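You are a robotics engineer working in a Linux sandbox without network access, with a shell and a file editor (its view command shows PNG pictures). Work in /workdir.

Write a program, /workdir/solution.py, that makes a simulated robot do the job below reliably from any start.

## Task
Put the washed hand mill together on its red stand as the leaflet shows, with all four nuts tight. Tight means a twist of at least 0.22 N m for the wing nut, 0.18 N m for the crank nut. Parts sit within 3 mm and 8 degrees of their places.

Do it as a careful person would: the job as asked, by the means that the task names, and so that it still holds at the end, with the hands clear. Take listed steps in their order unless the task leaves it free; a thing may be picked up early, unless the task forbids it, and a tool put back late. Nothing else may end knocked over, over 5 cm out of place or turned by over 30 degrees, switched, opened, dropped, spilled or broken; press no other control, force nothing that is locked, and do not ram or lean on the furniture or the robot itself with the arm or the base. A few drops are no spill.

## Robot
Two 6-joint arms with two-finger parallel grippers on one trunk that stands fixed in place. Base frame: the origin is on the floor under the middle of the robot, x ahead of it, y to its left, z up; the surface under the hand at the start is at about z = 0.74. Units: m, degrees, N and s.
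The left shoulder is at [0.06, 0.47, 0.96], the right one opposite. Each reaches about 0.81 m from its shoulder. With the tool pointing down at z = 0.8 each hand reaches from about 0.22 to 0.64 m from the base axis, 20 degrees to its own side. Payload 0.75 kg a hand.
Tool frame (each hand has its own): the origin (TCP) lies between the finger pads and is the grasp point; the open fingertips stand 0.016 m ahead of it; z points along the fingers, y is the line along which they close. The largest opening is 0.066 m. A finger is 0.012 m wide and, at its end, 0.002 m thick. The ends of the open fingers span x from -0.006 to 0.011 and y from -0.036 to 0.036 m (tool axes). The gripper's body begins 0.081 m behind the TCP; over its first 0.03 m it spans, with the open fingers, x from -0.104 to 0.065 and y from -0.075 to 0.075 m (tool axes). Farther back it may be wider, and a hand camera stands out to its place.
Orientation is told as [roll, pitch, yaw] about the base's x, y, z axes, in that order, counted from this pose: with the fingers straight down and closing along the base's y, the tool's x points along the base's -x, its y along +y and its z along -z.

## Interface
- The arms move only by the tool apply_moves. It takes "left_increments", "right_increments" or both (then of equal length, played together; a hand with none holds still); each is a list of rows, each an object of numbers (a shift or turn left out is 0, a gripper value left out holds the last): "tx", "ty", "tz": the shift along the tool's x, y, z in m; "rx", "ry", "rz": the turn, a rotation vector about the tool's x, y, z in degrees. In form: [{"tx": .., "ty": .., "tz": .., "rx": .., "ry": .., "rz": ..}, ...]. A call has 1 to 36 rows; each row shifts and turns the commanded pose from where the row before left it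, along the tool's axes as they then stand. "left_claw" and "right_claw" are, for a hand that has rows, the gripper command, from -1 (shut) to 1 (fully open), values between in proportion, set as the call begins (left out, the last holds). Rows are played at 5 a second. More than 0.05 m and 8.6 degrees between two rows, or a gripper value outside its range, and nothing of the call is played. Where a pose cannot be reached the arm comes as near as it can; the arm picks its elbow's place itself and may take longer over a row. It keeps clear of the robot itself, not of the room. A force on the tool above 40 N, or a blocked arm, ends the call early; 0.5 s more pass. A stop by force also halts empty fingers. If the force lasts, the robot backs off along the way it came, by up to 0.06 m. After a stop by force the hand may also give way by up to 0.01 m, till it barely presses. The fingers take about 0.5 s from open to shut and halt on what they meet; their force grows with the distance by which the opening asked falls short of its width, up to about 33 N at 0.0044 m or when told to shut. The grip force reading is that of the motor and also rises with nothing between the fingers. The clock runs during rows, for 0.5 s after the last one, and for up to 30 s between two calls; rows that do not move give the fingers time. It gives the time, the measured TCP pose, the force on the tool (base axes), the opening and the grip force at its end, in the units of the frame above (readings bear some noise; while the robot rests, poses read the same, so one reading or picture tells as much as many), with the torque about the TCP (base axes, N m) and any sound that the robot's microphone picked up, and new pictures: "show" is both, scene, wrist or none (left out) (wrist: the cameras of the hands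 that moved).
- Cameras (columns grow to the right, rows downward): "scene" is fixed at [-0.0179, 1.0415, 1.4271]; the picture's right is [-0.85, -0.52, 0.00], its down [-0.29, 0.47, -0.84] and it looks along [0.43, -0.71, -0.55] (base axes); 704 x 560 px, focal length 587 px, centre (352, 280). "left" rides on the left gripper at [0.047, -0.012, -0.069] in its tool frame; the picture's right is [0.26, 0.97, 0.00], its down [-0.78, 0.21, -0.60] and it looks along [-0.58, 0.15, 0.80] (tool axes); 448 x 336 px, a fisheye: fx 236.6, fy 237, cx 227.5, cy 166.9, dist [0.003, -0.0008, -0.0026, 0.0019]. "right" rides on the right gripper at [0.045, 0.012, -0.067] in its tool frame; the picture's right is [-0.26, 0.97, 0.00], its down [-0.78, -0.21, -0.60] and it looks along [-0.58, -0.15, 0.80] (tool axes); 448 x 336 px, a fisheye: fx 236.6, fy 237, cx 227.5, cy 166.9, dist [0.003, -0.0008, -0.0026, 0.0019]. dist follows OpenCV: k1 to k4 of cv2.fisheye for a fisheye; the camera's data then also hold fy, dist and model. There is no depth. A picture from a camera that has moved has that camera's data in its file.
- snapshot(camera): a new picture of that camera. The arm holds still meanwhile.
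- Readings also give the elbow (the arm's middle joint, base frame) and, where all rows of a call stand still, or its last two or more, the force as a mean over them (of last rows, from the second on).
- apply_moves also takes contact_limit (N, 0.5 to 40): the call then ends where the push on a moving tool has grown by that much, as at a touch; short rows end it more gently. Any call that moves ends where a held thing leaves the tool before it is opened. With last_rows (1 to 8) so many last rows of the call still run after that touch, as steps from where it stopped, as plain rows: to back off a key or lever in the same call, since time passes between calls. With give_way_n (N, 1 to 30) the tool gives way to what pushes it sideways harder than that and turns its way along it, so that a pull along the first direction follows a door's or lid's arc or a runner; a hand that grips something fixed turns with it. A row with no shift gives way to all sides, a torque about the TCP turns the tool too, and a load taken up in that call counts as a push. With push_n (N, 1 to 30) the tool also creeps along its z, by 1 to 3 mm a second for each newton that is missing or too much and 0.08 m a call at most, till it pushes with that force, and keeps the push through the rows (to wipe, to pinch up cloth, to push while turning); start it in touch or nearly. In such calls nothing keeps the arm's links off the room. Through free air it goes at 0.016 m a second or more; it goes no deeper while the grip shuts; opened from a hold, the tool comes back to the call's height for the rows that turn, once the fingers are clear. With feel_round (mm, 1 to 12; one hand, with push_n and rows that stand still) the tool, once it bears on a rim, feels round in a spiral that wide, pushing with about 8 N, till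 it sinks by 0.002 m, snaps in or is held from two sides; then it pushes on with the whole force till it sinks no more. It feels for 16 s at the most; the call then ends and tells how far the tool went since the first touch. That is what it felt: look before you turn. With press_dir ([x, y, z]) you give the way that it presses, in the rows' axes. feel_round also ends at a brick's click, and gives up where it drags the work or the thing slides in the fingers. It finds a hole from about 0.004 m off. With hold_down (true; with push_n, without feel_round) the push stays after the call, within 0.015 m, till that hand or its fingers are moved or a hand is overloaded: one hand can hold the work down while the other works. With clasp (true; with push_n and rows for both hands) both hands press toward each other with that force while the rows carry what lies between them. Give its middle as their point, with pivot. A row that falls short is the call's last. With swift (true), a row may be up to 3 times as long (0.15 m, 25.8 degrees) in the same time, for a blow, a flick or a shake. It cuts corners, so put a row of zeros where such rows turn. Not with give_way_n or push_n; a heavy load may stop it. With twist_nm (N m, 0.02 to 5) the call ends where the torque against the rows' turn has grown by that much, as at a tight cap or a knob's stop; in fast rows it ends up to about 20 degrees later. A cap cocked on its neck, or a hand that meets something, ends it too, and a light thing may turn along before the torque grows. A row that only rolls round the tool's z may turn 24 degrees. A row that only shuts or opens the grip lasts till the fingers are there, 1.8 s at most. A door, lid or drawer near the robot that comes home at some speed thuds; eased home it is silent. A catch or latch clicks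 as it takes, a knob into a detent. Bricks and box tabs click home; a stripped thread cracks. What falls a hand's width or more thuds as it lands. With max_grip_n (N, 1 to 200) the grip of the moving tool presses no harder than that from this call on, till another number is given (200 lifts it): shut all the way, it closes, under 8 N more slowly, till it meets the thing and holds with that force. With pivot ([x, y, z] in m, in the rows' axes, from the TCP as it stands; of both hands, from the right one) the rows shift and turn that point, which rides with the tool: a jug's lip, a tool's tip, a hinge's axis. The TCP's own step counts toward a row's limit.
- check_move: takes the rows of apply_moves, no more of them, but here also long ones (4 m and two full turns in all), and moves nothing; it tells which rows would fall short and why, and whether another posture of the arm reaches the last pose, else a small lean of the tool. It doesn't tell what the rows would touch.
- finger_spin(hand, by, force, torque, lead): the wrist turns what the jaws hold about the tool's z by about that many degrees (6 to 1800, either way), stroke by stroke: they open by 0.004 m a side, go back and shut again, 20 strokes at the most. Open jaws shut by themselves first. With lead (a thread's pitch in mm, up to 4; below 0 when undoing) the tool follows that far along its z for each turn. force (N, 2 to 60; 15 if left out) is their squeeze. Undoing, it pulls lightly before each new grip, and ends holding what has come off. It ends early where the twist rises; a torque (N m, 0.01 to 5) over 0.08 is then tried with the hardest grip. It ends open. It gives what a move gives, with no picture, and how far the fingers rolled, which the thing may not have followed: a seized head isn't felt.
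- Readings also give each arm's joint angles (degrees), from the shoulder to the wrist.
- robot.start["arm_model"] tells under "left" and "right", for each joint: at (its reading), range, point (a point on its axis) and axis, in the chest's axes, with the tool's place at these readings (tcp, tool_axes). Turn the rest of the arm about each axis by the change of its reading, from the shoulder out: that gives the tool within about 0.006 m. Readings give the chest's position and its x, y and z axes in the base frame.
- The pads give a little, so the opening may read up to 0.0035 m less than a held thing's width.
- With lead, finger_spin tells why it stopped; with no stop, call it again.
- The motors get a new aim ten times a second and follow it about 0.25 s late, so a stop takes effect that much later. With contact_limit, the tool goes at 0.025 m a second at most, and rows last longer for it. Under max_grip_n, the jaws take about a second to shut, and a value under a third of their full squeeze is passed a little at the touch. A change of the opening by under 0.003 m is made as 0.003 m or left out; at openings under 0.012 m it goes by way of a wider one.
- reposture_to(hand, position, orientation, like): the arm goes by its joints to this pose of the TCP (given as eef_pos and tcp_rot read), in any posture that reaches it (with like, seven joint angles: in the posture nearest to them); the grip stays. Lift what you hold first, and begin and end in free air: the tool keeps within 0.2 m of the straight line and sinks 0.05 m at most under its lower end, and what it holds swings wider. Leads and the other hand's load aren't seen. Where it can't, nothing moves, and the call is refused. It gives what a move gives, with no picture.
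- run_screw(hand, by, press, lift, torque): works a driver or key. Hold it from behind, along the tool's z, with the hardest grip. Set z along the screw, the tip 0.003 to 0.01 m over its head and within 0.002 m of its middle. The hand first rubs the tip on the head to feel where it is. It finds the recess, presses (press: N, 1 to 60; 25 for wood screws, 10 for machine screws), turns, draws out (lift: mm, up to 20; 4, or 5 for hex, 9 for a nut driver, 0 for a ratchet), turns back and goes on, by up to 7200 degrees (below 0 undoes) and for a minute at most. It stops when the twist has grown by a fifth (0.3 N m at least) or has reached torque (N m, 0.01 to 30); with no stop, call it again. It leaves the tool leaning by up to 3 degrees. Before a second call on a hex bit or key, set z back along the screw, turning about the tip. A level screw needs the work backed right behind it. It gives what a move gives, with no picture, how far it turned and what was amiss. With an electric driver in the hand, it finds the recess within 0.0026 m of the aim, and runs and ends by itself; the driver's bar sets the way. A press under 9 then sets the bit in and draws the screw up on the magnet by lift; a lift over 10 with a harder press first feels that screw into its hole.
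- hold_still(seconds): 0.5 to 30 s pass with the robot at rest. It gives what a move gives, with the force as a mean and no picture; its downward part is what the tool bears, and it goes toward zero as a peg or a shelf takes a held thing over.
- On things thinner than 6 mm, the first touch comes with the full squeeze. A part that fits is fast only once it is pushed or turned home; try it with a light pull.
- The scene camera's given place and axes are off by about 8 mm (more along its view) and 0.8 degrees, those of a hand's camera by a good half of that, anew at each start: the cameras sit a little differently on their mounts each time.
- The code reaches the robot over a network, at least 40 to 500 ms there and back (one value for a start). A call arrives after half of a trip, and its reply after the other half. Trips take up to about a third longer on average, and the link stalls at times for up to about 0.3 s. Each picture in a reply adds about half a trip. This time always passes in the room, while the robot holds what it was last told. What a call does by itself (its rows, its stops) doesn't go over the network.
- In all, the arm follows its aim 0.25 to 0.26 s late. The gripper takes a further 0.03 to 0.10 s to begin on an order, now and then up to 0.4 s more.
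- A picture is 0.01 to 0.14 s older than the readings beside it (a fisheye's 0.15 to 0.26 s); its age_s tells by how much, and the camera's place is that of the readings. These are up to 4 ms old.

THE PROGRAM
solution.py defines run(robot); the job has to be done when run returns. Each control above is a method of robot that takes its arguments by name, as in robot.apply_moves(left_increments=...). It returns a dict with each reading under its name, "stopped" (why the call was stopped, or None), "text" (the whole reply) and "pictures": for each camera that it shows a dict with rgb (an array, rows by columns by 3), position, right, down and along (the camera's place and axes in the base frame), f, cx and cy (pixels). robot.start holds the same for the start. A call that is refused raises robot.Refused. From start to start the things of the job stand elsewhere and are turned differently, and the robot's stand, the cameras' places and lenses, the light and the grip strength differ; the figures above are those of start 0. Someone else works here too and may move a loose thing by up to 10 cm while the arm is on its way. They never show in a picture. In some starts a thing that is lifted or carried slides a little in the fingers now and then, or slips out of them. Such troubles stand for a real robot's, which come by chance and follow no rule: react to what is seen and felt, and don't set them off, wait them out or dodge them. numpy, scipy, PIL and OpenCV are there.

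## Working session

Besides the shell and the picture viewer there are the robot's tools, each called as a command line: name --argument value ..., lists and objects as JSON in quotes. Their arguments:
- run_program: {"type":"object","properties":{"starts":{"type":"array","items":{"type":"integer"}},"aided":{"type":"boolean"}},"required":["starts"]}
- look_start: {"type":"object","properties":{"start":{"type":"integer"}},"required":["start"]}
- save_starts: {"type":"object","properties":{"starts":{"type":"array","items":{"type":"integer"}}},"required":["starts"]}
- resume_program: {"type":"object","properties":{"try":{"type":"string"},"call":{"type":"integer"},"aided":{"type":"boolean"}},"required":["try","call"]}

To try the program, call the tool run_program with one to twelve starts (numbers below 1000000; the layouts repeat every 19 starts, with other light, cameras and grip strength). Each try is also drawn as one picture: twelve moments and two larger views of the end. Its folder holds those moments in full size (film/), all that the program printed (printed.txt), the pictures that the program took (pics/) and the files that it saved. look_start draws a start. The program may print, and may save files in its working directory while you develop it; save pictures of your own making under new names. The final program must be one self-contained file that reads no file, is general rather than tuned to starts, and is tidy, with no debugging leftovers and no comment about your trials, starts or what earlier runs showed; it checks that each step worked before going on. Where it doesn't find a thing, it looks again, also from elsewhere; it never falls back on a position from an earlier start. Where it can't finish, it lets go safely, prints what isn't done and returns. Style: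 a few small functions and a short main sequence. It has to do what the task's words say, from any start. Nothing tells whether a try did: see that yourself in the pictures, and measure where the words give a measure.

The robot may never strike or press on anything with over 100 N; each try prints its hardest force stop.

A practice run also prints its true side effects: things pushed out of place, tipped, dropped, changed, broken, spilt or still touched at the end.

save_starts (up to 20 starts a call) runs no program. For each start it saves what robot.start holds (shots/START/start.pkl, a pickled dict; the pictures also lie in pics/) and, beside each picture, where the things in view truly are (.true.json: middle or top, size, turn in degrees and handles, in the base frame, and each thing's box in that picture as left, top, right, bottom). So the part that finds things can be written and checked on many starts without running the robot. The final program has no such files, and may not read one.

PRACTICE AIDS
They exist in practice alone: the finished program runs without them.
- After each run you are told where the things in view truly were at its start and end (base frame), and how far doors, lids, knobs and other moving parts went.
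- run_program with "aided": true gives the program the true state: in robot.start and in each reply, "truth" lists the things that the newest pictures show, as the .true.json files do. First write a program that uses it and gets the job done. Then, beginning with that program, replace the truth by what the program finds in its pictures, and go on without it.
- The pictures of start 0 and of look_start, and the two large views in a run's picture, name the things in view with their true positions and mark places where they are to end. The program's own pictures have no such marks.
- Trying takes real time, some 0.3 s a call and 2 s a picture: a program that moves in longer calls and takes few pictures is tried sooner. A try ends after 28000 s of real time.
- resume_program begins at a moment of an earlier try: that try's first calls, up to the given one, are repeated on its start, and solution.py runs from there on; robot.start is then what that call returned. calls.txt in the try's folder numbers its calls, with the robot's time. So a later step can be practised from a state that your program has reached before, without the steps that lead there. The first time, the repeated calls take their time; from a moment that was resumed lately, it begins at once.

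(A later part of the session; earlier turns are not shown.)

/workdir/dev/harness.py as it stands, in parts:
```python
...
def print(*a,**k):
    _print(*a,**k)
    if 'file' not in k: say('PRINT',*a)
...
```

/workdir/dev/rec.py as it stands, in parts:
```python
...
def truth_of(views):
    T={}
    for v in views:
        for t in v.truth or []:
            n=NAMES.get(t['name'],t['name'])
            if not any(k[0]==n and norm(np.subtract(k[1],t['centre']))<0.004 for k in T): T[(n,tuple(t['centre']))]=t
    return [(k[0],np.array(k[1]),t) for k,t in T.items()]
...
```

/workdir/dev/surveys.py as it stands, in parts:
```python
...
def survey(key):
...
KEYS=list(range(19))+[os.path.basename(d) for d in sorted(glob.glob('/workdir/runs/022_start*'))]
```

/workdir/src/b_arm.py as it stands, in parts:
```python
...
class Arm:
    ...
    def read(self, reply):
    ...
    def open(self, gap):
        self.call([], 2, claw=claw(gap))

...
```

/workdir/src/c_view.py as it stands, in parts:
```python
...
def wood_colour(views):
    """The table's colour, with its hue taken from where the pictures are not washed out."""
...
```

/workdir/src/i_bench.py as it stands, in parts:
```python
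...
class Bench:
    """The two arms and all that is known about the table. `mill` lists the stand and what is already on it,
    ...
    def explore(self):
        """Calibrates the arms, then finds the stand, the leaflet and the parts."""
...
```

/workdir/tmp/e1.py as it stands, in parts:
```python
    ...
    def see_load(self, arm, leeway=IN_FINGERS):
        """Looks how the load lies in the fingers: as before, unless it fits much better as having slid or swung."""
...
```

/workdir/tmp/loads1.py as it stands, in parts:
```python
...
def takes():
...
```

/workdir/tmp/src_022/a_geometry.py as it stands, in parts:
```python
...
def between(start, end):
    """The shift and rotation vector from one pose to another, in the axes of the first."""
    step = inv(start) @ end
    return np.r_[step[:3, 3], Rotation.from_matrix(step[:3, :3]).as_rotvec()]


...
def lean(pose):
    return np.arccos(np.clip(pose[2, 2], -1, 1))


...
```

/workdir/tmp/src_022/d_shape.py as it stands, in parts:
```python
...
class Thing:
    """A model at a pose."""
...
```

```bash
cd /workdir && cat dev/harness.py dev/mock.py dev/surveys.py dev/ed.py dev/brief.sh dev/build.py
```

```text
exec(open('/workdir/dev/rec.py').read()); load_src(globals())
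np.set_printoptions(precision=2,suppress=True,linewidth=200,formatter={'float':lambda x:'%.1f'%x})
import re,traceback,inspect,shutil,resource
START=int(re.search(r'start(\d+)',os.getcwd()).group(1)) if 'start' in os.getcwd() else 0
ROBOT=None; SHOTS=[]; BENCH=None
def six(v): return np.r_[v[:3]/MM,v[3:]/DEG]
LOG=open('say.txt','w'); shutil.copytree('/workdir/src','src',dirs_exist_ok=True)
def say(*a): print(f'[{ROBOT.n if ROBOT else 0}]',*['%.3g'%x if isinstance(x,float) else x for x in a],flush=True,file=LOG)
exec(open('/workdir/dev/trace.py').read())
def checkpoint(b,tag):
    st=dict(tag=tag,things=[(t.name,t.pose) for t in b.things],mill=[b.things.index(t) for t in b.mill],keep_off=b.keep_off,ground=b.ground,
      arms=[dict(error=a.error,doubt=a.doubt,order=a.order,mount=a.mount,wood=a.wood) for a in b.arms])
    pickle.dump(st,open(f'ck_{ROBOT.n}.pkl','wb'))
def restore(robot,ck):
    st=pickle.load(open(ck,'rb')); robot.n=int(re.search(r'ck_(\d+)',ck).group(1)); s0=pickle.load(open('/workdir/shots/0/start.pkl','rb'))
    robot.start={**robot.start,'pictures':s0['pictures']}; b=Bench(robot); b.things=[Thing(*t) for t in st['things']]; b.mill=[b.things[i] for i in st['mill']]; b.keep_off=st['keep_off']; b.ground=st['ground']
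    for a,d in zip(b.arms,st['arms']): a.__dict__.update(d)
    return b
def flush_shots():
    if SHOTS: cv2.imwrite(f'shots_{SHOTS[0][0]:04d}.jpg',sheet([s for _,s in SHOTS],6)[...,::-1]); SHOTS.clear()
def shot(im,text):
    SHOTS.append((ROBOT.n if ROBOT else 0,label(im,f'{ROBOT.n if ROBOT else 0} {text}')))
    if len(SHOTS)>=24: flush_shots()
def true_of(arm,thing):
    T=[t for t in arm.reply.get('truth') or [] if NAMES.get(t['name'],t['name'])==thing.name or thing.name in t['name'] and thing.name not in NAMES.values()]
    if not T: return ''
    S=thing.skin; c=(S.min(0)+S.max(0))/2; t=min(T,key=lambda t:norm(c-t['centre']))
    return 'true-est %s tilt %s z %.0f'%((t['centre']-c)/MM,t.get('tilt'),(t['centre'][2]-TABLE)/MM)
_fit=fit; VERBOSE=[True]
def fit(things,views,frame,leeway,others=(),reach=6):
    move,s=_fit(things,views,frame,leeway,others,reach); f=sys._getframe(1); who=[]
    while f and len(who)<6: who.append(f.f_code.co_name); f=f.f_back
    if VERBOSE[0] and not {'best_turn','find','see_load','height_over_seat'}&set(who[:(6 if 'find' in who else 2 if who[0]=='adjust' else 1)]) and not(who[1]=='weigh' and reach==6):
        tag=who[2] if who[1]=='weigh' else who[1] if who[0]=='adjust' else who[0]
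        say('   fit',tag,things[-1].name,len(views),'sup %.2f'%s,six(between(frame,move@frame)))
        T=[Thing(t.name,move@t.pose) for t in things]
        if tag!='see_mill':
            for v in views[:2]: shot(draw(v,T,240,others,rad=min(max(T[0].shape.radius*1.3,0.022),0.09),dot=11),f'{tag} {s:.2f}')
    if who[0] in('see_load','best_turn') or who[:2]==['adjust','height_over_seat']: LAST.append(s)
    return move,s
LAST=[]
def _pre(b,arm,*a): LAST.clear(); arm.before=arm.hold; arm.g0=arm.grasp
def _post(v,b,arm,*a):
    P=inv(arm.grip.pinch); say('   load',arm.load.name,'sup %.2f/%.2f%s'%(LAST[0],max(LAST),'' if arm.g0 is arm.grasp else ' SLID'),six(between(inv(P),inv(arm.hold)@arm.before@inv(P))),'gap %.1f'%(arm.gap/MM),true_of(arm,arm.load))
    shot(draw(v,[arm.load],240,b.near(arm.load),rad=min(max(arm.load.shape.radius*1.3,0.028),0.09),dot=11),f'load {max(LAST):.2f}')
wrap_fn(Bench,'see_load',_pre,_post)
_peek=Bench.peek
def peek(b,*a): b.seen=_peek(b,*a); return b.seen
Bench.peek=peek
def _seated(r,b,s,t):
    if not LAST: return
    say('seated' if r<2.8*MM else 'HEIGHT','%.1f'%(r/MM),t.name,np.array(s.offset(b.mill,t))/MM,'sup %.2f'%max(LAST),true_of(b.seen[-1].arm,t) if b.seen else 'no views')
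    for v in b.seen: shot(draw(v,[t],240,b.near(t),rad=min(max(t.shape.radius*1.3,0.028),0.09),dot=11),f'height {r/MM:.1f}')
wrap_fn(None,'height_over_seat',lambda *a:LAST.clear(),_seated)
wrap_fn(None,'best_turn',lambda *a:LAST.clear(),lambda r,t,v,o,*a:sys._getframe(2).f_code.co_name in('meet_nut','point_crank') and v and (say('   turn',t.name,'sup %.2f'%max(LAST),'yaw %.0f'%(heading(t.pose)/DEG)),shot(draw(v[0],[t],240,o,dot=11),'turn %.2f'%max(LAST))))
_glide=Arm.glide
def glide(self,pose,*a,**k):
    h=self.tool(); _glide(self,pose,*a,**k); T=self.tool(); tip=lambda P:carry(P,TIP*UP)
    if VERBOSE[0]: say('   glide',sys._getframe(1).f_code.co_name,(tip(pose)-tip(h))/MM,'miss',(tip(T)-tip(pose))/MM,'%.1fdeg'%(norm(between(T,pose)[3:])/DEG),'F',np.array(self.reply[self.side+'_force']))
Arm.glide=glide
wrap_fn(None,'look_down',lambda *a:say('peck'))
wrap_fn(None,'install',lambda b,s:checkpoint(b,s.name))
wrap_fn(None,'point_crank',lambda b,s:(checkpoint(b,'point'),say('== point')),lambda r,b,s:say('crank heading %.1f'%(wrap(heading(named(b.mill,'crank').pose)-heading(b.mill[0].pose))/DEG)))
wrap_fn(None,'tighten',lambda b,s,n:checkpoint(b,'tighten'))
wrap_fn(None,'calibrate',None,lambda r,*a:say('cal %.2f'%r))
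wrap_fn(Bench,'explore',None,lambda r,b:(say('found',len(b.things),'of 21'),[say('   thing',t.name,where(t)) for t in b.things]))
wrap_fn(Bench,'search',lambda b,n,k,spot=None:say('search',n,spot),lambda t,*a:say('found',t.name,where(t)))
wrap_fn(Bench,'recover',lambda b:say('recover',[a.load and a.load.name for a in b.arms]))
wrap_fn(Arm,'shut',None,lambda r,a,g:say('   shut %.1f of %.1f'%(a.gap/MM,g.width/MM),r))
wrap_fn(Arm,'twist',None,lambda r,a:say('twist %.2f'%r,'j5 %.0f'%(a.q[5]/DEG),np.array(a.reply[a.side+'_force'])))
wrap_fn(None,'meet_nut',None,lambda r,b,a,s,n,*x:say('nut %.1f'%((n.pose[2,3]-b.mill[0].pose[2,3])/MM),'j5 %.0f'%(a.q[5]/DEG),'gap %.1f'%(a.gap/MM)))
wrap_fn(Arm,'roll',None,lambda v,a,angle,*x,**k:[say('   truth',t['name'],np.array(t['centre'])/MM,t.get('yaw'),t.get('tilt')) for t in a.reply.get('truth') or [] if ('crank' in t['name'] or 'nut' in t['name']) and t['centre'][2]>0.83] if 'show' in k else say('   roll %.0f'%(angle/DEG),'j5 %.0f'%(a.q[5]/DEG),'gap %.1f'%(a.gap/MM),'F',np.array(a.reply[a.side+'_force']),'M %.2f'%a.reply[a.side+'_moment'][2]))
_print=print
def print(*a,**k):
    _print(*a,**k)
    if 'file' not in k: say('PRINT',*a)
def guarded(f,dog=6500,calls=1500):
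    def run(robot):
        global ROBOT; watchdog(dog); ROBOT=Rec(robot); ROBOT.most=calls; t0=time.time()
        try: f(ROBOT)
        except Exception: say(traceback.format_exc()); print('FAILED',traceback.format_exc().splitlines()[-1])
        finally: flush_shots(); say('end rss',resource.getrusage(resource.RUSAGE_SELF).ru_maxrss//1024,'wall %.0f cpu %.0f'%(time.time()-t0,time.process_time()))
    return run
# runs the whole job on a kinematic mock with perfect sight
exec(open('/workdir/dev/rec.py').read()); load_src(globals())
import traceback,resource
V='-v' in sys.argv
def say(*a):
    s=' '.join(map(str,a))
    if V: print(s,flush=True)
    elif s.startswith('=='): print('|',s[11:14],end=' ')
    elif s.startswith('ready'): print(s.split(') ')[1].replace(' g0','').replace('slide ','d'),end=' ')
    elif s.startswith('ferry'): print('f(%s %s)'%(s[6:9],' '.join(s.split(') ')[1].split()[:2])),end=' ')
    elif s.startswith('range'): print('r'+s[6:],end=' ')
    elif s.startswith('wrench'): print('w'+s[7]+s.split()[-1],end=' ')
    elif 'twist' not in s: print('\n   ',s,end=' ')
exec(open('/workdir/dev/trace.py').read())
class Mock:
    Refused=ZeroDivisionError
    def __init__(s,n):
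        s.start=pickle.load(open(f'/workdir/shots/{n}/start.pkl','rb'))
        s.A={h:Arm(s,h) for h in('left','right')}; s.P={h:chain(a.order) for h,a in s.A.items()}; s.n=s.pics=s.rows=0; s.gap={h:0.066 for h in s.A}; s.side={h:np.zeros(6) for h in s.A}
    def apply_moves(s,**k):
        s.n+=1; r=dict(s.start,stopped=None,text=''); s.pics+='show' in k
        for h in s.P:
            rows=k.get(h+'_increments',[]); assert len(rows)<=36 and (rows or h+'_claw' not in k)
            for w in rows:
                v=rowvec(w); assert np.isfinite(v).all() and norm(v[:3])<=0.05 and (norm(v[3:])<=8.6*DEG or norm(v[3:5])<1e-6 and abs(v[5])<=24*DEG),v
                s.P[h]=s.P[h]@motion(v); s.rows+=1
            if h+'_claw' in k: assert -1<=k[h+'_claw']<=1; s.gap[h]=(k[h+'_claw']+1)*0.033
            q=unchain(s.P[h]); q=q-lead(q-lead(q)); assert np.isfinite(q).all(),'nan order'
            T=s.A[h].shoulder@chain(q); r[h+'_eef_pos']=T[:3,3]; r[h+'_tcp_rot']=Rotation.from_matrix((T@turn(np.pi,1))[:3,:3]).as_euler('xyz',degrees=True)
            q=np.degrees(q); q[[0,3,5]]*=-s.A[h].outward; r[h+'_joint angles']=np.insert(q,2,0); r[h+'_finger_gap']=s.gap[h]
        if k.get('twist_nm')==0.15 and len(rows:=k.get('left_increments') or k['right_increments'])>3 and abs(rows[0]['rz'])<7.1:
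            s.slow=getattr(s,'slow',0)+1
            if s.slow%3==0: r['stopped']='twist'
        return r
_lead=lead; lead=lambda q,side=0:_lead(q)
def shut(a,g): a.call([],3,claw=claw(g.width)); return True
Arm.shut=shut; Arm.twist=lambda a:1.0
class View:
    def __init__(s,a): s.q=a.q; s.arm=a
fit=lambda *a,**k:(np.eye(4),0.7); weigh=lambda *a:0.7
def best_turn(t,v,o,d,*a):
    if t.name=='crank': t.pose=shift(*t.pose[:3,3])@turn(heading(B.mill[0].pose)+CRANK_HEADING+(0 if getattr(t,'k',0) else 2.5)); t.k=1
feel_tight_=feel_tight; feel_tight=lambda *a:feel_tight_(*a) or True
def height_over_seat(b,s,t):
    if s.offset(b.mill,t)[0]>5*MM: return np.inf
    assert len(b.peek(t.centre,t.shape.radius,2))==2; return s.offset(b.mill,t)[1]
def explore(b):
    global B; B=b; b.survey(); F,b.keep_off=pickle.load(open(f'/workdir/tmp/found{N}.pkl','rb')); b.things=[Thing(*f) for f in F]; b.mill=b.things[:1]; b.ground=hull(height_map(b.things))
Bench.explore=explore
Bench.search=lambda b,name,known,spot=None:Thing(name,shift(0.416,-0.124,TABLE))
for N in [int(a) for a in sys.argv[1:] if a.isdigit()]:
    t0=time.time(); m=Mock(N); print('start',N,end=': ')
    try: run(m)
    except Exception: traceback.print_exc()
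    print('    calls',m.n,'pics',m.pics,'rows',m.rows,'%.0fs'%(time.time()-t0),'rss',resource.getrusage(resource.RUSAGE_SELF).ru_maxrss//1024,flush=True)
# survey(key) -> arms, views, things(name,pose) ; keys: 0..18 or run dir names
exec(open('/workdir/dev/rec.py').read()); load_src(globals())
import re
def firstlog(path,n):
    out=[]
    for name in sorted(glob.glob(path+'*')):
        f=open(name,'rb')
        try:
            while len(out)<n: out.append(pickle.load(f))
        except EOFError: pass
    return out
def survey(key):
    if isinstance(key,int):
        arms,views=cal_of(key); return list(arms.values()),views,[Thing(*f) for f in pickle.load(open(f'/workdir/tmp/found{key}.pkl','rb'))[0]]
    d=f'/workdir/runs/{key}'; ck=min(int(re.findall(r'ck_(\d+)',f)[0]) for f in glob.glob(d+'/ck_*.pkl')); st=pickle.load(open(f'{d}/ck_{ck}.pkl','rb'))
    n=int(re.match(r'\[(\d+)',open(d+'/say.txt').readline()).group(1)); L=firstlog(d+'/log.pkl',n+1); rb=Fake(L[0][2]); arms=[Arm(rb,'right'),Arm(rb,'left')]; views=[]
    for a,x in zip(arms,st['arms']): a.__dict__.update(x)
    for e in L[1:]:
        for a in arms:
            if a.side in (e[2].get('pictures') or {}): a.read(e[2]); v=View(a); v.truth=e[2].get('truth'); views.append(v)
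    first=[tuple(map(float,m)) for m in re.findall(r'thing .*\((-?\d+),(-?\d+),(-?\d+) l',open(d+'/say.txt').read())]
    things=[t for t in (Thing(*t) for t in st['things']) if min(norm((t.centre-TABLE*UP)/MM-f) for f in first)<4]
    return arms,views,things
KEYS=list(range(19))+[os.path.basename(d) for d in sorted(glob.glob('/workdir/runs/022_start*'))]
def sub(p,a,b,n=1):
    s=open(p).read(); assert s.count(a)>=1,(p,a); open(p,'w').write(s.replace(a,b) if n==0 else s.replace(a,b,n))
def cut(p,a,b,new):
    s=open(p).read(); i=s.index(a); j=s.index(b,i) if b else len(s); open(p,'w').write(s[:i]+new+s[j:])
A,B,C,D,E,F,G,H,I,J=sorted(__import__('glob').glob('/workdir/src/*.py'))[:10]
#!/bin/bash
# short log of runs
for d in "$@"; do echo; echo -n "##### $d"
grep -v "^\[[0-9]*\]    \|^ \|^$\|\] recover\|\] cal \|found 21\|end rss" $d/say.txt | sed 's/; the commanded pose.*//; s/Trouble the //; s/arm was stopped (stopped in row \([0-9]*\) ([a-z]* hand): the/r\1/; s/torque grew by the amount asked/TW/' | cut -c1-110 | awk '/\] peck/{printf "p";next} /\] nut /{printf " n%s",$3;next} /\] twist /{printf " t%s",$3;next} /\] == /{printf " |%s%s",$1,substr($0,index($0,"==")+11,3);next}
/\] ready/{printf " %s%s ",$(NF-4),$(NF-2);next} /\] ferry/{printf " f(%s %s%s%s)",substr($3,1,3),$(NF-5),$(NF-4),$(NF-3);next} /\] seated/{next} /\] range/{printf "r%s ",$3;next} /\] wrench/{printf " w%s%s",substr($3,1,1),$5;next} /PRINT Starting/{next} / TW$/{printf " TW";next} {printf "\n    %s ",$0}'; done; echo
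import glob
s=''.join(open(f).read() for f in sorted(glob.glob('/workdir/src/*.py'))); open('/workdir/solution.py','w').write(s); print(s.count('\n'),'lines')
```

```bash
cd /workdir && export OMP_NUM_THREADS=1 && (timeout 500 python3 dev/mock.py 0 3 6 9 > tmp/m_a.txt 2>&1 &) ; timeout 500 python3 dev/mock.py 4 5 7 15 > tmp/m_b.txt 2>&1; sleep 20; tail -n 12 tmp/m_a.txt tmp/m_b.txt | cut -c1-220
```

```text
==> tmp/m_a.txt <==
start 0: | bus L0.4 t8/8 d4 | sha L1.4 t24/24 d0 | swe f(swe R3.6 g0) L2.4 t24/24 d20 | rou L1.3 t24/24 d0 | aug L0.4 t16/16 d0 | gua L1.9 t16/16 d16 | spa f(spa R0.6 g0) L0.4 t8/8 d0 | spa L1.0 t24/24 d0 | spa L0.0 t0/0
    calls 854 pics 292 rows 7417 103s rss 170
start 3: | bus f(bus R3.0 g0) L0.3 t0/0 d4 | sha L0.1 t8/8 d0 | swe L2.5 t24/24 d20 | rou L1.4 t24/24 d0 | aug L0.5 t16/16 d0 | gua L1.9 t16/16 d16 | spa L0.0 t0/0 d0 | spa L0.1 t0/0 d0 | spa L0.1 t8/8 d0 | ear L1.0 t24/
    calls 829 pics 286 rows 7036 96s rss 174
start 6: f(spa L5.5 g1) f(win L7.5 g2) | bus L1.2 t24/24 d4 | sha L2.6 g1 t32/32 d0 | swe L2.4 t24/24 d20 | rou L1.3 t24/24 d0 | aug L0.5 t16/16 d0 | gua L1.9 t16/16 d16 | spa L6.0 t48/48 d0 | spa L0.1 t8/8 d0 | spa L1.7
    calls 902 pics 310 rows 7793 94s rss 174
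start 9: | bus R0.5 t8/8 d4 | sha R0.3 t8/8 d0 | swe R3.8 t40/40 d4 | rou R1.3 t24/24 d0 | aug R0.5 t16/16 d0 | gua L2.6 t24/24 d16 | spa R2.1 t24/24 d0 | spa R0.8 t16/16 d0 | spa R0.1 t8/8 d0 | ear L1.6 t24/24 d0 | buf 
    calls 804 pics 275 rows 7278 84s rss 174

==> tmp/m_b.txt <==
start 4: f(cra L3.7 g1) | bus f(bus R2.9 g0) L0.3 t0/0 d4 | sha L2.6 g1 t32/32 d0 | swe L2.5 t24/24 d16 | rou L1.2 t24/24 d0 | aug f(aug R0.9 g1) L0.4 t16/16 d0 | gua L1.9 t16/16 d16 | spa L0.3 t0/0 d0 | spa L1.0 t24/24 
    calls 890 pics 304 rows 7895 108s rss 171
start 5: | bus L0.8 t8/8 d4 | sha L2.6 g1 t32/32 d0 | swe L2.7 t32/32 d12 | rou L1.4 t24/24 d0 | aug f(aug R3.4 g0) L0.4 t16/16 d0 | gua L1.8 t16/16 d16 | spa L0.4 t0/0 d0 | spa f(spa R0.2 g0) L0.1 t8/8 d0 | spa R1.4 t24
    calls 867 pics 298 rows 7573 95s rss 171
start 7: | bus L2.6 t32/32 d4 | sha L0.1 t8/8 d0 | swe L2.6 t24/24 d16 | rou L1.3 t24/24 d0 | aug L1.0 t24/24 d0 | gua L1.9 t16/16 d16 | spa L0.0 t0/0 d0 | spa L0.1 t0/0 d0 | spa L0.2 t8/8 d0 | ear L1.0 t24/24 d0 | buf L
    calls 800 pics 274 rows 7136 79s rss 171
start 15: | bus L0.4 t8/8 d4 | sha L2.6 g1 t32/32 d0 | swe L2.4 t24/24 d20 | rou L1.3 t24/24 d0 | aug L2.8 t40/40 d0 | gua L1.9 t16/16 d16 | spa f(spa R0.7 g0) L0.6 t8/8 d4 | spa L3.9 t42/42 d0 | spa L0.0 t0/0 d0 | ear L
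    calls 834 pics 286 rows 7379 95s rss 173
```

```bash
cd /workdir && grep -o "The mill is put\|Stopped.*\|Traceback\|Starting.*" tmp/m_a.txt tmp/m_b.txt; cat tmp/d1.py tmp/loads1.py tmp/h2.py dev/rec.py dev/replay.py dev/trace.py
```

```text
tmp/m_a.txt:The mill is put
tmp/m_a.txt:The mill is put
tmp/m_a.txt:The mill is put
tmp/m_a.txt:The mill is put
tmp/m_b.txt:The mill is put
tmp/m_b.txt:The mill is put
tmp/m_b.txt:The mill is put
tmp/m_b.txt:The mill is put
exec(open('/workdir/dev/rec.py').read()); load_src(globals())
import resource
np.set_printoptions(precision=1,suppress=True,linewidth=220)
rss=lambda: resource.getrusage(resource.RUSAGE_SELF).ru_maxrss//1024
print('import',rss())
for n in map(int,sys.argv[1:]):
    t0=time.time(); arms,views=survey_of(rundir(n)+'/log.pkl'); b=Bench(arms['left'].robot); b.arms=[arms['right'],arms['left']]; b.survey=lambda:views
    _c=calibrate
    def cal(*a,_c=_c):
        r=_c(*a); print(' cal %.2f rss %d %.0fs'%(r,rss(),time.time()-t0),end=''); return r
    calibrate=cal; b.explore(); calibrate=_c
    want={s.name for s in STEPS}; miss={k:sum(s.name==k for s in STEPS)-sum(t.name==k for t in b.things) for k in want}
    T=truth_of(views); off=[]
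    for t in b.things:
        c=[norm((x[1]-t.centre)[:2]) for x in T if x[0]==t.name]
        if c and min(c)>0.02 and t.name!='crank': off.append(t.name)
    print(' start',n,'missing',{k:v for k,v in miss.items() if v},'off',off,'rss',rss(),'%.0fs'%(time.time()-t0),flush=True)
    pickle.dump(([(t.name,t.pose) for t in b.things],b.keep_off),open(f'tmp/found{n}.pkl','wb'))
exec(open('/workdir/dev/rec.py').read()); load_src(globals())
import collections
np.set_printoptions(precision=1,suppress=True,linewidth=200)
s0=pickle.load(open('shots/0/start.pkl','rb'))
def takes():
    for f in sorted(glob.glob('tmp/loads_1*.pkl')):
        cur=None
        for s in pickle.load(open(f,'rb')):
            a=Arm(Fake(s0),s['side']); a.__dict__.update(s['arm']); a.read(s['reply']); s['view']=View(a); s['tool']=a.tool(s['view'].q); s['run']=f[10:13]
            if s['first']:
                if cur: yield cur
                cur=[]
            cur.append(s)
        yield cur
def look(s,anchor,leeway,slip=np.zeros(6)):
    g=GRIPS[s['name']][s['grip']]; pinch=s['tool']@g.pinch
    t=Thing(s['name'],pinch@motion(slip)@inv(g.pinch)@inv(anchor)); m,sup=fit([t],[s['view']],pinch,leeway,[Thing(*o) for o in s['others']])
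    return m@t.pose,sup
if __name__=='__main__':
  VAR={'old':None,'none':((1,.5,.3,.01,.01,3),(.01,)*6),'a':((1,.5,.3,.3,.2,3),(.3,.1,.2,.1,.3,.3)),'b':((1,.5,.3,.3,.2,3),(.5,.1,.3,.1,.7,.3)),'c':((1,.5,.3,.1,.1,3),(.3,.1,.2,.05,.15,.3)),'d':((1,.5,.3,1,.5,3),(.5,.3,.3,1,2,1))}
  R=collections.defaultdict(lambda:collections.defaultdict(list))
  for T in takes():
    if lean(T[0]['tool']@inv(T[0]['before']))>0.3: continue
    for vn,v in VAR.items():
        anchor=T[0]['before']
        for k,s in enumerate(T[:5]):
            if v is None: P=s['tool']@inv(s['after'])
            else:
                P,sup=look(s,anchor,spread(*v[k>0]))
                if k==0: anchor=inv(P)@s['tool']
            if s['truth'] and k and s['truth']['tilt']<6: R[s['name']][vn].append(lean(P)/DEG-s['truth']['tilt'])
  for n,r in R.items(): print(f'{n:12s}',len(r['a']),*[f'{vn}: {np.sqrt(np.mean(np.square(e))):.2f} ({np.abs(e).max():.1f})' for vn,e in r.items()])
exec(open('/workdir/dev/harness.py').read())
src=open('/workdir/dev/mock.py').read(); exec(src[src.index('class Mock'):src.index('_lead=lead')])
_am=Mock.apply_moves
def am(s,**k):
    r=_am(s,**k)
    for h in s.P:
        p=dict(r['pictures'][h]); T=s.A[h].shoulder@chain((q:=unchain(s.P[h]))-lead(q-lead(q)))@s.A[h].mount; p.update(position=T[:3,3],right=T[:3,0],down=T[:3,1],along=T[:3,2]); r['pictures']={**r['pictures'],h:p}
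    return r
Mock.apply_moves=am; _lead=lead; lead=lambda q,side=0:_lead(q)
def explore(b):
    F,b.keep_off=pickle.load(open('/workdir/tmp/found0.pkl','rb')); b.things=[Thing(*f) for f in F]; b.mill=b.things[:1]; b.ground=hull(height_map(b.things))
    for a in b.arms: a.wood=np.zeros(3)
Bench.explore=explore
_f0=_fit
def _fit(*a): _f0(*a); return np.eye(4),0.7
colour_share=lambda *a:1
def shut(a,g): a.call([],3,claw=claw(g.width)); return True
Arm.shut=shut; _t=Arm.twist; Arm.twist=lambda a:_t(a)+1
_ft=feel_tight; feel_tight=lambda *a:_ft(*a) or True
guarded(run,500)(Mock(0))
# development helpers: loads the modules, logs replies, watchdog
sys_=__import__("sys"); sys_.path.insert(0,"/workdir/dev")
import glob,pickle,signal,time,sys,os
def load_src(g,upto='z'):
    for f in sorted(glob.glob('/workdir/src/*.py')):
        if os.path.basename(f)[0]<=upto: exec(compile(open(f).read(),f,'exec'),g)
def watchdog(sec):
    def _dog(*a): raise RuntimeError('watchdog')
    signal.signal(signal.SIGALRM,_dog); signal.alarm(sec)
class Rec:
    def __init__(s,robot,name='log.pkl'):
        s.robot=robot; s.start=robot.start; s.Refused=robot.Refused; s.f=open(name,'wb'); s.n=0; s.note(('start',{},robot.start)); s.truth=robot.start.get('truth')
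    def note(s,x):
        if s.f.tell()>35e6: s.part=s.__dict__.get('part',0)+1; s.f=open('log.pkl%02d'%s.part,'wb')
        pickle.dump(x,s.f); s.f.flush()
    def __getattr__(s,n):
        def f(**k):
            if s.n>=s.__dict__.get('most',9999): raise RuntimeError('too many calls')
            r=getattr(s.robot,n)(**k); s.n+=1; s.note((n,k,dict(r))); s.last=r
            return r
        return f
def readlog(path):
    out=[]
    for name in sorted(glob.glob(path+'*')):
        f=open(name,'rb')
        try:
            while True: out.append(pickle.load(f))
        except EOFError: pass
    return out
class Fake:
    def __init__(s,start): s.start=start; s.Refused=ValueError
def rowvec(w): return np.array([w.get(a,0) for a in('tx','ty','tz')]+[w.get(a,0)*DEG for a in('rx','ry','rz')])
def survey_of(path):
    L=readlog(path); rb=Fake(L[0][2]); arms={s:Arm(rb,s) for s in('left','right')}; views=[]
    for k,e in enumerate(L):
        if e[0]=='view': a=arms[e[1]]; a.read(L[k-1][2]); v=View(a); v.truth=L[k-1][2].get('truth'); views.append(v)
    return arms,views
def rundir(n): return glob.glob(f'/workdir/runs/00[89]_start{n}')[0]
def cal_of(n):
    arms,views=survey_of(rundir(n)+'/log.pkl'); E=pickle.load(open(rundir(n)+'/err.pkl','rb'))
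    for s,a in arms.items(): a.error=E[s]; a.wood=wood_colour([v for v in views if v.arm is a])
    for v in views: v.pose=v.arm.camera(v.q,v.arm.error)
    return arms,views
from util import sheet,save,plots
NAMES={'flanged bush':'bush','mill shaft':'shaft','meal sweeper':'sweeper','round grinding plate':'round plate','feed auger':'auger','guard ring':'guard','three-eared grinding plate':'eared plate','brass spacer':'spacer','rubber buffer':'buffer','mill hopper':'hopper','mill crank':'crank','wing nut':'wing nut'}
def truth_of(views):
    T={}
    for v in views:
        for t in v.truth or []:
            n=NAMES.get(t['name'],t['name'])
            if not any(k[0]==n and norm(np.subtract(k[1],t['centre']))<0.004 for k in T): T[(n,tuple(t['centre']))]=t
    return [(k[0],np.array(k[1]),t) for k,t in T.items()]
def draw(v,things,size=300,others=(),c=None,rad=None,dot=14):
    c=things[0].centre if c is None else c; rad=rad or things[0].shape.radius*1.25; u=v.project(c); s=size/(2*rad/norm(c-v.eye)*237)
    M=np.array([[s,0,size/2-u[0]*s],[0,s,size/2-u[1]*s]]); im=cv2.warpAffine(v.rgb,M,(size,size),flags=cv2.INTER_CUBIC)
    for k,t in enumerate(things):
        P=visible_edges([t],v,[o for o in [*things,*others] if o is not t])[0]
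        for x in (v.project(P)-u)*s+size/2: cv2.circle(im,(int(x[0]*16),int(x[1]*16)),dot,[(0,255,255),(255,0,255),(0,255,0)][k%3],-1,cv2.LINE_AA,4)
    return im
def label(im,t): cv2.putText(im,str(t),(3,13),0,0.45,(0,0,0),3,cv2.LINE_AA); cv2.putText(im,str(t),(3,13),0,0.45,(255,255,255),1,cv2.LINE_AA); return im
# replay(run,call): reruns a logged try with its own sources up to a call; returns globals, bench, frames' locals, log
import sys,glob,os,re,pickle,numpy as np
sys.path.insert(0,'/workdir/dev')
REC=open('/workdir/dev/rec.py').read()
class Stop(BaseException): pass
def replay(run,call,own=True,since=9999):
    d=f'/workdir/runs/{run}'; g={}; exec(REC,g)
    for f in sorted(glob.glob((d if own else '/workdir')+'/src/*.py')): exec(compile(open(f).read(),f,'exec'),g)
    L=g['readlog'](d+'/log.pkl'); cks=sorted(int(re.findall(r'ck_(\d+)',f)[0]) for f in glob.glob(d+'/ck_*.pkl'))
    first=int(re.match(r'\[(\d+)',open(d+'/say.txt').readline()).group(1)); base=0 if 'cal' in open(d+'/say.txt').readline() else first
    ck=max(c for c in cks if c<=min(call,max(since,cks[0])) and pickle.load(open(f'{d}/ck_{c}.pkl','rb'))['tag']!='tighten')
    st=pickle.load(open(f'{d}/ck_{ck}.pkl','rb'))
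    class R:
        Refused=ZeroDivisionError; n=ck
        start={**L[ck-base][2],'pictures':pickle.load(open('/workdir/shots/0/start.pkl','rb'))['pictures']}
        def apply_moves(s,**k):
            if s.n>=call: s.pending=k; raise Stop
            s.n+=1; e=L[s.n-base]
            if [len(v) for kk,v in k.items() if 'incr' in kk]!=[len(v) for kk,v in e[1].items() if 'incr' in kk]: print('DIVERGED at',s.n)
            return e[2]
    r=R(); b=g['Bench'](r); b.things=[g['Thing'](*t) for t in st['things']]; b.mill=[b.things[i] for i in st['mill']]; b.keep_off=st['keep_off']; b.ground=st['ground']
    for a,x in zip(b.arms,st['arms']): a.__dict__.update(x)
    frames={}; g['print']=lambda *a,**k:None
    try:
        if call>ck:
            steps=g['STEPS'][len(b.mill)-1:]
            if st['tag']=='point': g['point_crank'](b,g['STEPS'][-1])
            for k,s in enumerate(steps):
                if k and s.name=='sweeper': g['fetch_ahead'](b,steps[k:])
                g['install'](b,s)
    except Stop:
        tb=sys.exc_info()[2]
        while tb: frames[tb.tb_frame.f_code.co_name]=tb.tb_frame.f_locals; tb=tb.tb_next
    del g['print']
    return g,b,frames,[None]*base+L
np.set_printoptions(precision=1,suppress=True,linewidth=200)
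# tracing by monkeypatch; needs say()
import functools
def wrap_fn(owner,name,before=None,after=None):
    g=globals(); f=g[name] if owner is None else getattr(owner,name)
    @functools.wraps(f)
    def w(*a,**k):
        if before: before(*a,**k)
        try: r=f(*a,**k)
        except (Trouble,Missing) as e:
            if not getattr(e,'told',0): e.told=1; say('!!',name,type(e).__name__,e)
            raise
        if after: after(r,*a,**k)
        return r
    if owner is None: g[name]=w
    else: setattr(owner,name,w)
def where(t): return '(%.0f,%.0f,%.0f l%.0f)'%(*((t.centre-TABLE*UP)/MM),lean(t.pose)/DEG)
def plan_text(p,t):
    if not np.isfinite(p.cost): return 'inf'
    return '%s%.1f g%d t%.0f/%.0f'%(p.arm.side[0].upper(),p.cost,all_grips(t.name).index(p.grip),slant(t.pose@p.hold)/DEG,slant(p.goal@p.hold)/DEG)
wrap_fn(None,'install',lambda b,s:say('== install',s.name,s.post if s.post is not None else ''))
wrap_fn(None,'ferry',lambda b,t,p,r:say('ferry',t.name,where(t),plan_text(p,t),'->',where(Thing(t.name,r))))
wrap_fn(None,'make_ready',None,lambda p,b,s,t:say('ready',t.name,where(t),plan_text(p,t),'slide %.0f'%((p.goal[2,3]-s.axis(b.mill,s.seat)[2,3])/MM)))
wrap_fn(None,'wrench_posture',None,lambda r,*a:say('wrench',r[0].side,'tilt %.0f'%(lean(r[1])/DEG)))
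for n in('put_on','enter','tighten','meet_nut','point_crank','height_over_seat','route'): wrap_fn(None,n)
for n in('take','set_down','locate','search','withdraw'): wrap_fn(Bench,n)
for n in('glide','call'): wrap_fn(Arm,n)
wrap_fn(None,'turning_range',None,lambda r,*a:say('range %.0f'%((r[0]-r[-1])/DEG)))
```

```bash
cd /workdir && export OMP_NUM_THREADS=1 && cat > tmp/d6.py <<'EOF'
exec(open('/workdir/dev/surveys.py').read())
np.set_printoptions(precision=2,suppress=True,linewidth=220)
for key in KEYS[int(sys.argv[1])::2]:
    t0=time.time(); arms,views,things=survey(key); b=Bench(arms[0].robot); b.arms=sorted(arms,key=lambda a:a.side!='right'); b.survey=lambda:views
    def calibrate(arms,views):
        for a in arms: a.wood=wood_colour([v for v in views if v.arm is a])
    b.explore()
    want={s.name for s in STEPS}; miss={k:sum(s.name==k for s in STEPS)-sum(t.name==k for t in b.things) for k in want}
    T=truth_of(views); off=[]
    for t in b.things:
        c=[norm((x[1]-t.centre)[:2]) for x in T if x[0]==t.name]
        if c and min(c)>0.02 and t.name!='crank': off.append(t.name)
    print(key,'missing',{k:v for k,v in miss.items() if v},'off',off,'%.0fs'%(time.time()-t0),flush=True)
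EOF
(python3 tmp/d6.py 0 > tmp/d6_0.txt 2>&1 &); timeout 560 python3 tmp/d6.py 1 > tmp/d6_1.txt 2>&1; sleep 15; cat tmp/d6_0.txt tmp/d6_1.txt
```

```text
0 missing {} off ['wing nut', 'wing nut'] 29s
2 missing {} off ['wing nut', 'wing nut'] 35s
4 missing {} off ['wing nut', 'eared plate'] 60s
6 missing {} off ['wing nut', 'wing nut'] 30s
8 missing {} off ['wing nut', 'wing nut'] 40s
10 missing {} off ['wing nut', 'wing nut', 'eared plate'] 29s
12 missing {} off ['wing nut'] 30s
14 missing {} off ['wing nut', 'wing nut', 'eared plate'] 28s
16 missing {} off ['eared plate', 'wing nut', 'wing nut'] 30s
18 missing {} off ['wing nut', 'eared plate'] 46s
022_start118 missing {} off ['wing nut', 'eared plate', 'wing nut'] 46s
022_start123 missing {} off ['wing nut', 'wing nut'] 28s
022_start126 missing {} off ['wing nut', 'wing nut'] 29s
022_start128 missing {} off ['wing nut', 'wing nut'] 28s
022_start130 missing {} off ['wing nut', 'wing nut', 'eared plate'] 30s
022_start132 missing {} off ['eared plate', 'wing nut', 'wing nut'] 39s
1 missing {} off ['eared plate'] 30s
3 missing {} off ['wing nut', 'wing nut', 'eared plate'] 43s
5 missing {} off ['wing nut', 'wing nut'] 30s
7 missing {'buffer': 1, 'wing nut': 1} off ['wing nut', 'eared plate'] 47s
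9 missing {} off ['wing nut'] 36s
11 missing {} off ['wing nut', 'eared plate', 'wing nut'] 54s
13 missing {} off ['guard', 'eared plate', 'wing nut'] 39s
15 missing {} off ['wing nut', 'eared plate', 'wing nut'] 35s
17 missing {} off ['eared plate', 'wing nut', 'wing nut'] 28s
022_start117 missing {} off ['wing nut', 'eared plate', 'wing nut'] 41s
022_start120 missing {} off ['wing nut', 'wing nut'] 29s
022_start125 missing {} off ['wing nut', 'eared plate', 'wing nut'] 29s
022_start127 missing {} off ['guard', 'wing nut', 'eared plate', 'wing nut'] 31s
022_start129 missing {} off ['wing nut', 'eared plate', 'wing nut'] 27s
022_start131 missing {} off ['wing nut', 'eared plate', 'wing nut'] 46s
```

```bash
cd /workdir && export OMP_NUM_THREADS=1 && cat > tmp/loads7.py <<'EOF'
src=open('/workdir/tmp/loads1.py').read(); exec(src[:src.index('def look')])
old={}; exec(''.join(open(f).read() for f in sorted(glob.glob('/workdir/tmp/src_022/*.py'))),old)
n=0; R=collections.defaultdict(list)
for i,T in enumerate(takes()):
    if i%2!=int(sys.argv[1]): continue
    s=T[0]; grasp=s['before']; out=[]
    for k,s in enumerate(T[:7]):
        a=s['view'].arm; a.grip=old['GRIPS'][s['name']][s['grip']]; a.load=Thing(s['name'],np.eye(4)); a.grasp=g0=grasp; a.look=lambda:s['view']
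        b=Bench.__new__(Bench); b.things=[a.load]+[Thing(*o) for o in s['others']]
        try: b.see_load(a,AS_TAKEN if k==0 else IN_FINGERS)
        except Trouble as e: out.append('GAP%.1f'%(a.gap/MM)); break
        slid=a.grasp is not g0; grasp=a.hold if k==0 else a.grasp; n+=1
        tl=s['truth']['tilt'] if s['truth'] else np.nan
        P=inv(a.grip.pinch); d=between(inv(P),inv(a.hold)@g0@inv(P))
        if slid: out.append('k%d SLID %s %.0f lean %.1f true %.1f'%(k,d[:3]/MM,d[4]/DEG,lean(a.load.pose)/DEG,tl))
        elif tl<30 and lean(a.load.pose)<0.5 and abs(lean(a.load.pose)/DEG-tl)>3: out.append('k%d MISSED lean %.1f true %.1f'%(k,lean(a.load.pose)/DEG,tl))
    if out: print(s['run'],s['name'],*out,sep=' | ',flush=True)
print(n,'looks')
EOF
(python3 tmp/loads7.py 0 > tmp/l7_0.txt 2>&1 &); timeout 560 python3 tmp/loads7.py 1 > tmp/l7_1.txt 2>&1; sleep 15; cat tmp/l7_0.txt tmp/l7_1.txt | cut -c1-260
```

```text
128 | buffer | k3 SLID [-1.9  0.2 -0.4] 9 lean 7.1 true 9.0
129 | shaft | k6 MISSED lean 2.8 true 10.0
130 | bush | k1 SLID [-0.   0.   0.2] -4 lean 3.8 true 4.0
130 | shaft | k0 SLID [-0.8  0.  -1.6] -17 lean 17.0 true 17.0
248 looks
123 | shaft | GAP9.7
127 | wing nut | k0 SLID [0.5 0.8 5.8] 1 lean 0.1 true nan
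128 | shaft | k4 SLID [-7.4  0.4 16. ] 10 lean 8.7 true 9.0
131 | wing nut | k1 SLID [-0.6 -0.1 -0.1] -13 lean 94.5 true nan
132 | auger | k0 MISSED lean 0.2 true 4.0
227 looks
```

```bash
cd /workdir && for d in runs/021_start* runs/022_start*; do awk -v d=$d '/\] (ready|ferry)/{n++; last=$2" "$3} /left the tool|slipped from/{if($0!~/PRINT/) printf "%s lift %d %s %s\n", d,n,last,substr($0,1,120)} END{printf "%s total %d\n",d,n}' $d/say.txt; done | cut -c6-170; python3 -c "import mujoco" 2>&1 | tail -1
```

```text
021_start100 total 3
021_start101 total 23
021_start102 total 15
021_start103 total 19
021_start104 lift 3 ready sweeper [98] !! call Trouble the right arm was stopped (stopped in row 4 (right hand): the held thing left the tool; the command
021_start104 total 19
021_start105 lift 3 ready sweeper [107] !! call Trouble the left arm was stopped (stopped in row 5 (left hand): the held thing left the tool; the commande
021_start105 total 26
021_start110 total 2
021_start95 lift 17 ferry wing [438] !! call Trouble the left arm was stopped (stopped in row 6 (left hand): the held thing left the tool; the commande
021_start95 total 20
021_start96 total 16
021_start97 lift 3 ferry sweeper [97] !! call Trouble the right arm was stopped (stopped in row 10 (right hand): the held thing left the tool; the comman
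021_start97 total 3
021_start98 total 22
021_start99 lift 2 ferry bush [72] !! call Trouble the right arm was stopped (stopped in row 10 (right hand): the held thing left the tool; the comman
021_start99 total 5
022_start117 total 7
022_start118 lift 3 ready bush [95] !! call Trouble the left arm was stopped (stopped in row 8 (left hand): the held thing left the tool; the commanded
022_start118 total 3
022_start120 total 5
022_start123 total 2
022_start125 total 28
022_start126 lift 1 ready bush [52] !! call Trouble the left arm was stopped (stopped in row 8 (left hand): the held thing left the tool; the commanded
022_start126 total 14
022_start127 lift 23 ready wing [574] !! call Trouble the left arm was stopped (stopped in row 11 (left hand): the held thing left the tool; the command
022_start127 total 32
022_start128 lift 19 ferry wing [573] !! call Trouble the left arm was stopped (stopped in row 36 (left hand): the held thing left the tool; the command
022_start128 lift 40 ferry wing [945] !! call Trouble the left arm was stopped (stopped in row 6 (left hand): the held thing left the tool; the commande
022_start128 lift 43 ferry wing [1001] !! call Trouble the left arm was stopped (stopped in row 9 (left hand): the held thing left the tool; the command
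022_start128 total 52
022_start129 lift 1 ready bush [53] !! call Trouble the left arm was stopped (stopped in row 3 (left hand): the held thing left the tool; the commanded
022_start129 lift 2 ready bush [79] !! call Trouble the left arm was stopped (stopped in row 4 (left hand): the held thing left the tool; the commanded
022_start129 total 5
022_start130 total 4
022_start131 lift 17 ready wing [496] !! call Trouble the left arm was stopped (stopped in row 1 (left hand): the held thing left the tool; the commande
022_start131 lift 17 ready wing [504] !! call Trouble the left arm was stopped (stopped in row 1 (left hand): the held thing left the tool; the commande
022_start131 total 26
022_start132 total 8
```

```bash
cd /workdir && show(){ awk -v a=$2 -v b=$3 '{n=substr($1,2)+0} n>=a&&n<=b' runs/$1/say.txt | cut -c1-150; }; show 022_start127 560 577; echo; show 022_start131 484 506; echo; show 022_start128 560 575
```

```text
[562]    glide withdraw [0.0 0.0 24.0] miss [0.8 -0.5 2.3] 0.1deg F [0.1 -0.2 -2.3]
[564]    fit see_mill buffer 2 sup 0.62 [0.5 0.5 -0.1 0.0 0.0 0.1]
[564] HEIGHT 12.8 wing nut [1.5 12.8] sup 0.52 true-est [-191.5 -61.7 -115.8] tilt 90 z 9
[566]    fit measure wing nut 2 sup 0.55 [0.1 -0.0 0.0 -0.2 -1.1 0.1]
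[566] ready wing nut (526,166,123 l1) L0.6 g0 t1/0 slide 0
[568]    fit take wing nut 1 sup 0.41 [-1.5 -0.5 0.0 -0.0 0.0 -1.4]
[569]    glide settle [-1.6 -1.8 -5.1] miss [-0.0 0.9 1.1] 0.1deg F [4.3 -1.8 0.0]
[570]    glide take [0.0 -0.9 -24.9] miss [-0.4 0.5 1.2] 0.3deg F [0.0 -0.4 2.2]
[571]    glide settle [0.4 -0.5 -2.7] miss [0.5 -0.1 -0.2] 0.1deg F [1.8 -0.4 2.0]
[572]    shut 16.8 of 16.8 True
[573]    load wing nut sup 0.39 [1.8 0.1 0.1 0.1 -0.1 -1.1] gap 16.8 true-est [-188.2 -61.9 -116.5] tilt 90 z 9
[574] !! call Trouble the left arm was stopped (stopped in row 11 (left hand): the held thing left the tool; the commanded pose is now the measured on
[574] PRINT Starting over, as the left arm was stopped (stopped in row 11 (left hand): the held thing left the tool; the commanded pose is now the mea
[574] recover [None, 'wing nut']
[575]    shut 0.0 of 16.8 False
[577]    glide withdraw [0.0 0.0 27.0] miss [0.2 0.3 -0.3] 0.1deg F [-1.2 0.6 -1.7]

[485]    fit see_mill buffer 1 sup 0.55 [-0.1 0.2 0.0 -0.0 0.0 -0.0]
[485]    turn wing nut sup 0.38 yaw -147
[486]    glide settle [0.0 1.0 -4.7] miss [-0.4 -0.5 0.3] 0.1deg F [-4.4 2.6 -0.1]
[487] nut 104.2 j5 -59 gap 20.8
[488]    roll 221 j5 161 gap 21.1 F [1.0 0.1 -0.9] M 0.05
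[490]    fit see_mill buffer 1 sup 0.57 [0.1 -0.3 0.0 -0.0 0.0 0.0]
[490]    turn wing nut sup 0.39 yaw 37
[491] nut 103.6 j5 -54 gap 21.1
[492] !! call Trouble the left arm was stopped (stopped in row 25 (left hand): the torque grew by the amount asked; the commanded pose is now the meas
[493]    roll 11 j5 116 gap 22.3 F [-0.9 0.4 1.0] M 0.31
[493] twist 0.31 j5 116 [-0.9 0.4 1.0]
[494]    roll 5 j5 119 gap 22.3 F [3.4 -1.7 6.2] M 0.34
[494] twist 0.34 j5 119 [3.4 -1.7 6.2]
[495]    roll 4 j5 123 gap 22.3 F [0.3 -0.5 -0.1] M 0.39
[495] twist 0.39 j5 123 [0.3 -0.5 -0.1]
[496] !! call Trouble the left arm was stopped (stopped in row 1 (left hand): the held thing left the tool; the commanded pose is now the measured one
[498]    fit see_mill buffer 1 sup 0.53 [-0.5 0.1 0.1 -0.0 -0.0 -0.1]
[498]    turn wing nut sup 0.41 yaw -104
[499]    glide settle [1.0 1.2 -2.4] miss [-0.9 0.1 -2.9] 0.5deg F [6.3 -2.8 -0.6]
[500]    glide settle [0.9 -0.1 2.9] miss [0.1 0.4 -0.3] 0.4deg F [1.3 -0.4 -0.4]
[501] nut 101.4 j5 -102 gap 21.4
[502] !! call Trouble the left arm was stopped (stopped in row 9 (left hand): the torque grew by the amount asked; the commanded pose is now the measu
[503]    roll 11 j5 -47 gap 22.0 F [-0.6 -0.4 -0.2] M 0.59
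[503] twist 0.59 j5 -47 [-0.6 -0.4 -0.2]
[504] !! call Trouble the left arm was stopped (stopped in row 1 (left hand): the held thing left the tool; the commanded pose is now the measured one
[506]    fit see_mill buffer 1 sup 0.52 [0.1 0.1 -0.0 -0.0 0.0 -0.1]
[506]    turn wing nut sup 0.39 yaw -111

[561]    fit see_mill buffer 2 sup 0.60 [0.5 -0.4 -0.0 0.0 0.0 -0.0]
[561] seated 0.8 wing nut [0.9 0.8] sup 0.50 true-est [-256.7 -44.2 -104.1] tilt 90 z 9
[561] == install wing nut 120
[563]    fit measure wing nut 2 sup 0.70 [-0.0 -0.0 0.0 1.1 -0.7 0.2]
[563] ferry wing nut (322,72,11 l90) L6.1 g1 t11/56 -> (420,590,8 l0)
[565]    fit take wing nut 1 sup 0.74 [0.0 0.9 0.0 0.0 0.0 0.5]
[566]    glide settle [-1.5 0.1 -5.0] miss [-0.2 -0.5 0.5] 0.3deg F [0.4 -0.1 0.8]
[567]    glide take [0.2 0.5 -16.9] miss [0.2 -0.7 0.4] 0.1deg F [-2.0 2.6 0.9]
[568]    glide settle [-0.2 0.7 -1.9] miss [0.5 -1.1 -0.6] 0.4deg F [1.0 -0.2 1.6]
[569]    shut 37.5 of 38.6 True
[570]    load wing nut sup 0.68 [0.5 0.5 0.0 0.5 0.4 0.5] gap 37.5 true-est [-51.2 52.1 -1.8] tilt 90 z 9
[571]    glide withdraw [0.0 0.0 30.0] miss [-0.3 0.5 -0.7] 0.2deg F [0.9 -1.0 -2.1]
[572]    load wing nut sup 0.72 [0.1 0.1 -0.1 1.2 0.7 -0.5] gap 37.5 true-est [-50.7 51.7 -31.4] tilt 90 z 9
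[573] !! call Trouble the left arm was stopped (stopped in row 36 (left hand): the held thing left the tool; the commanded pose is now the measured on
[573] PRINT Starting over, as the left arm was stopped (stopped in row 36 (left hand): the held thing left the tool; the commanded pose is now the mea
[573] recover [None, 'wing nut']
[574]    shut 0.0 of 38.6 False
```

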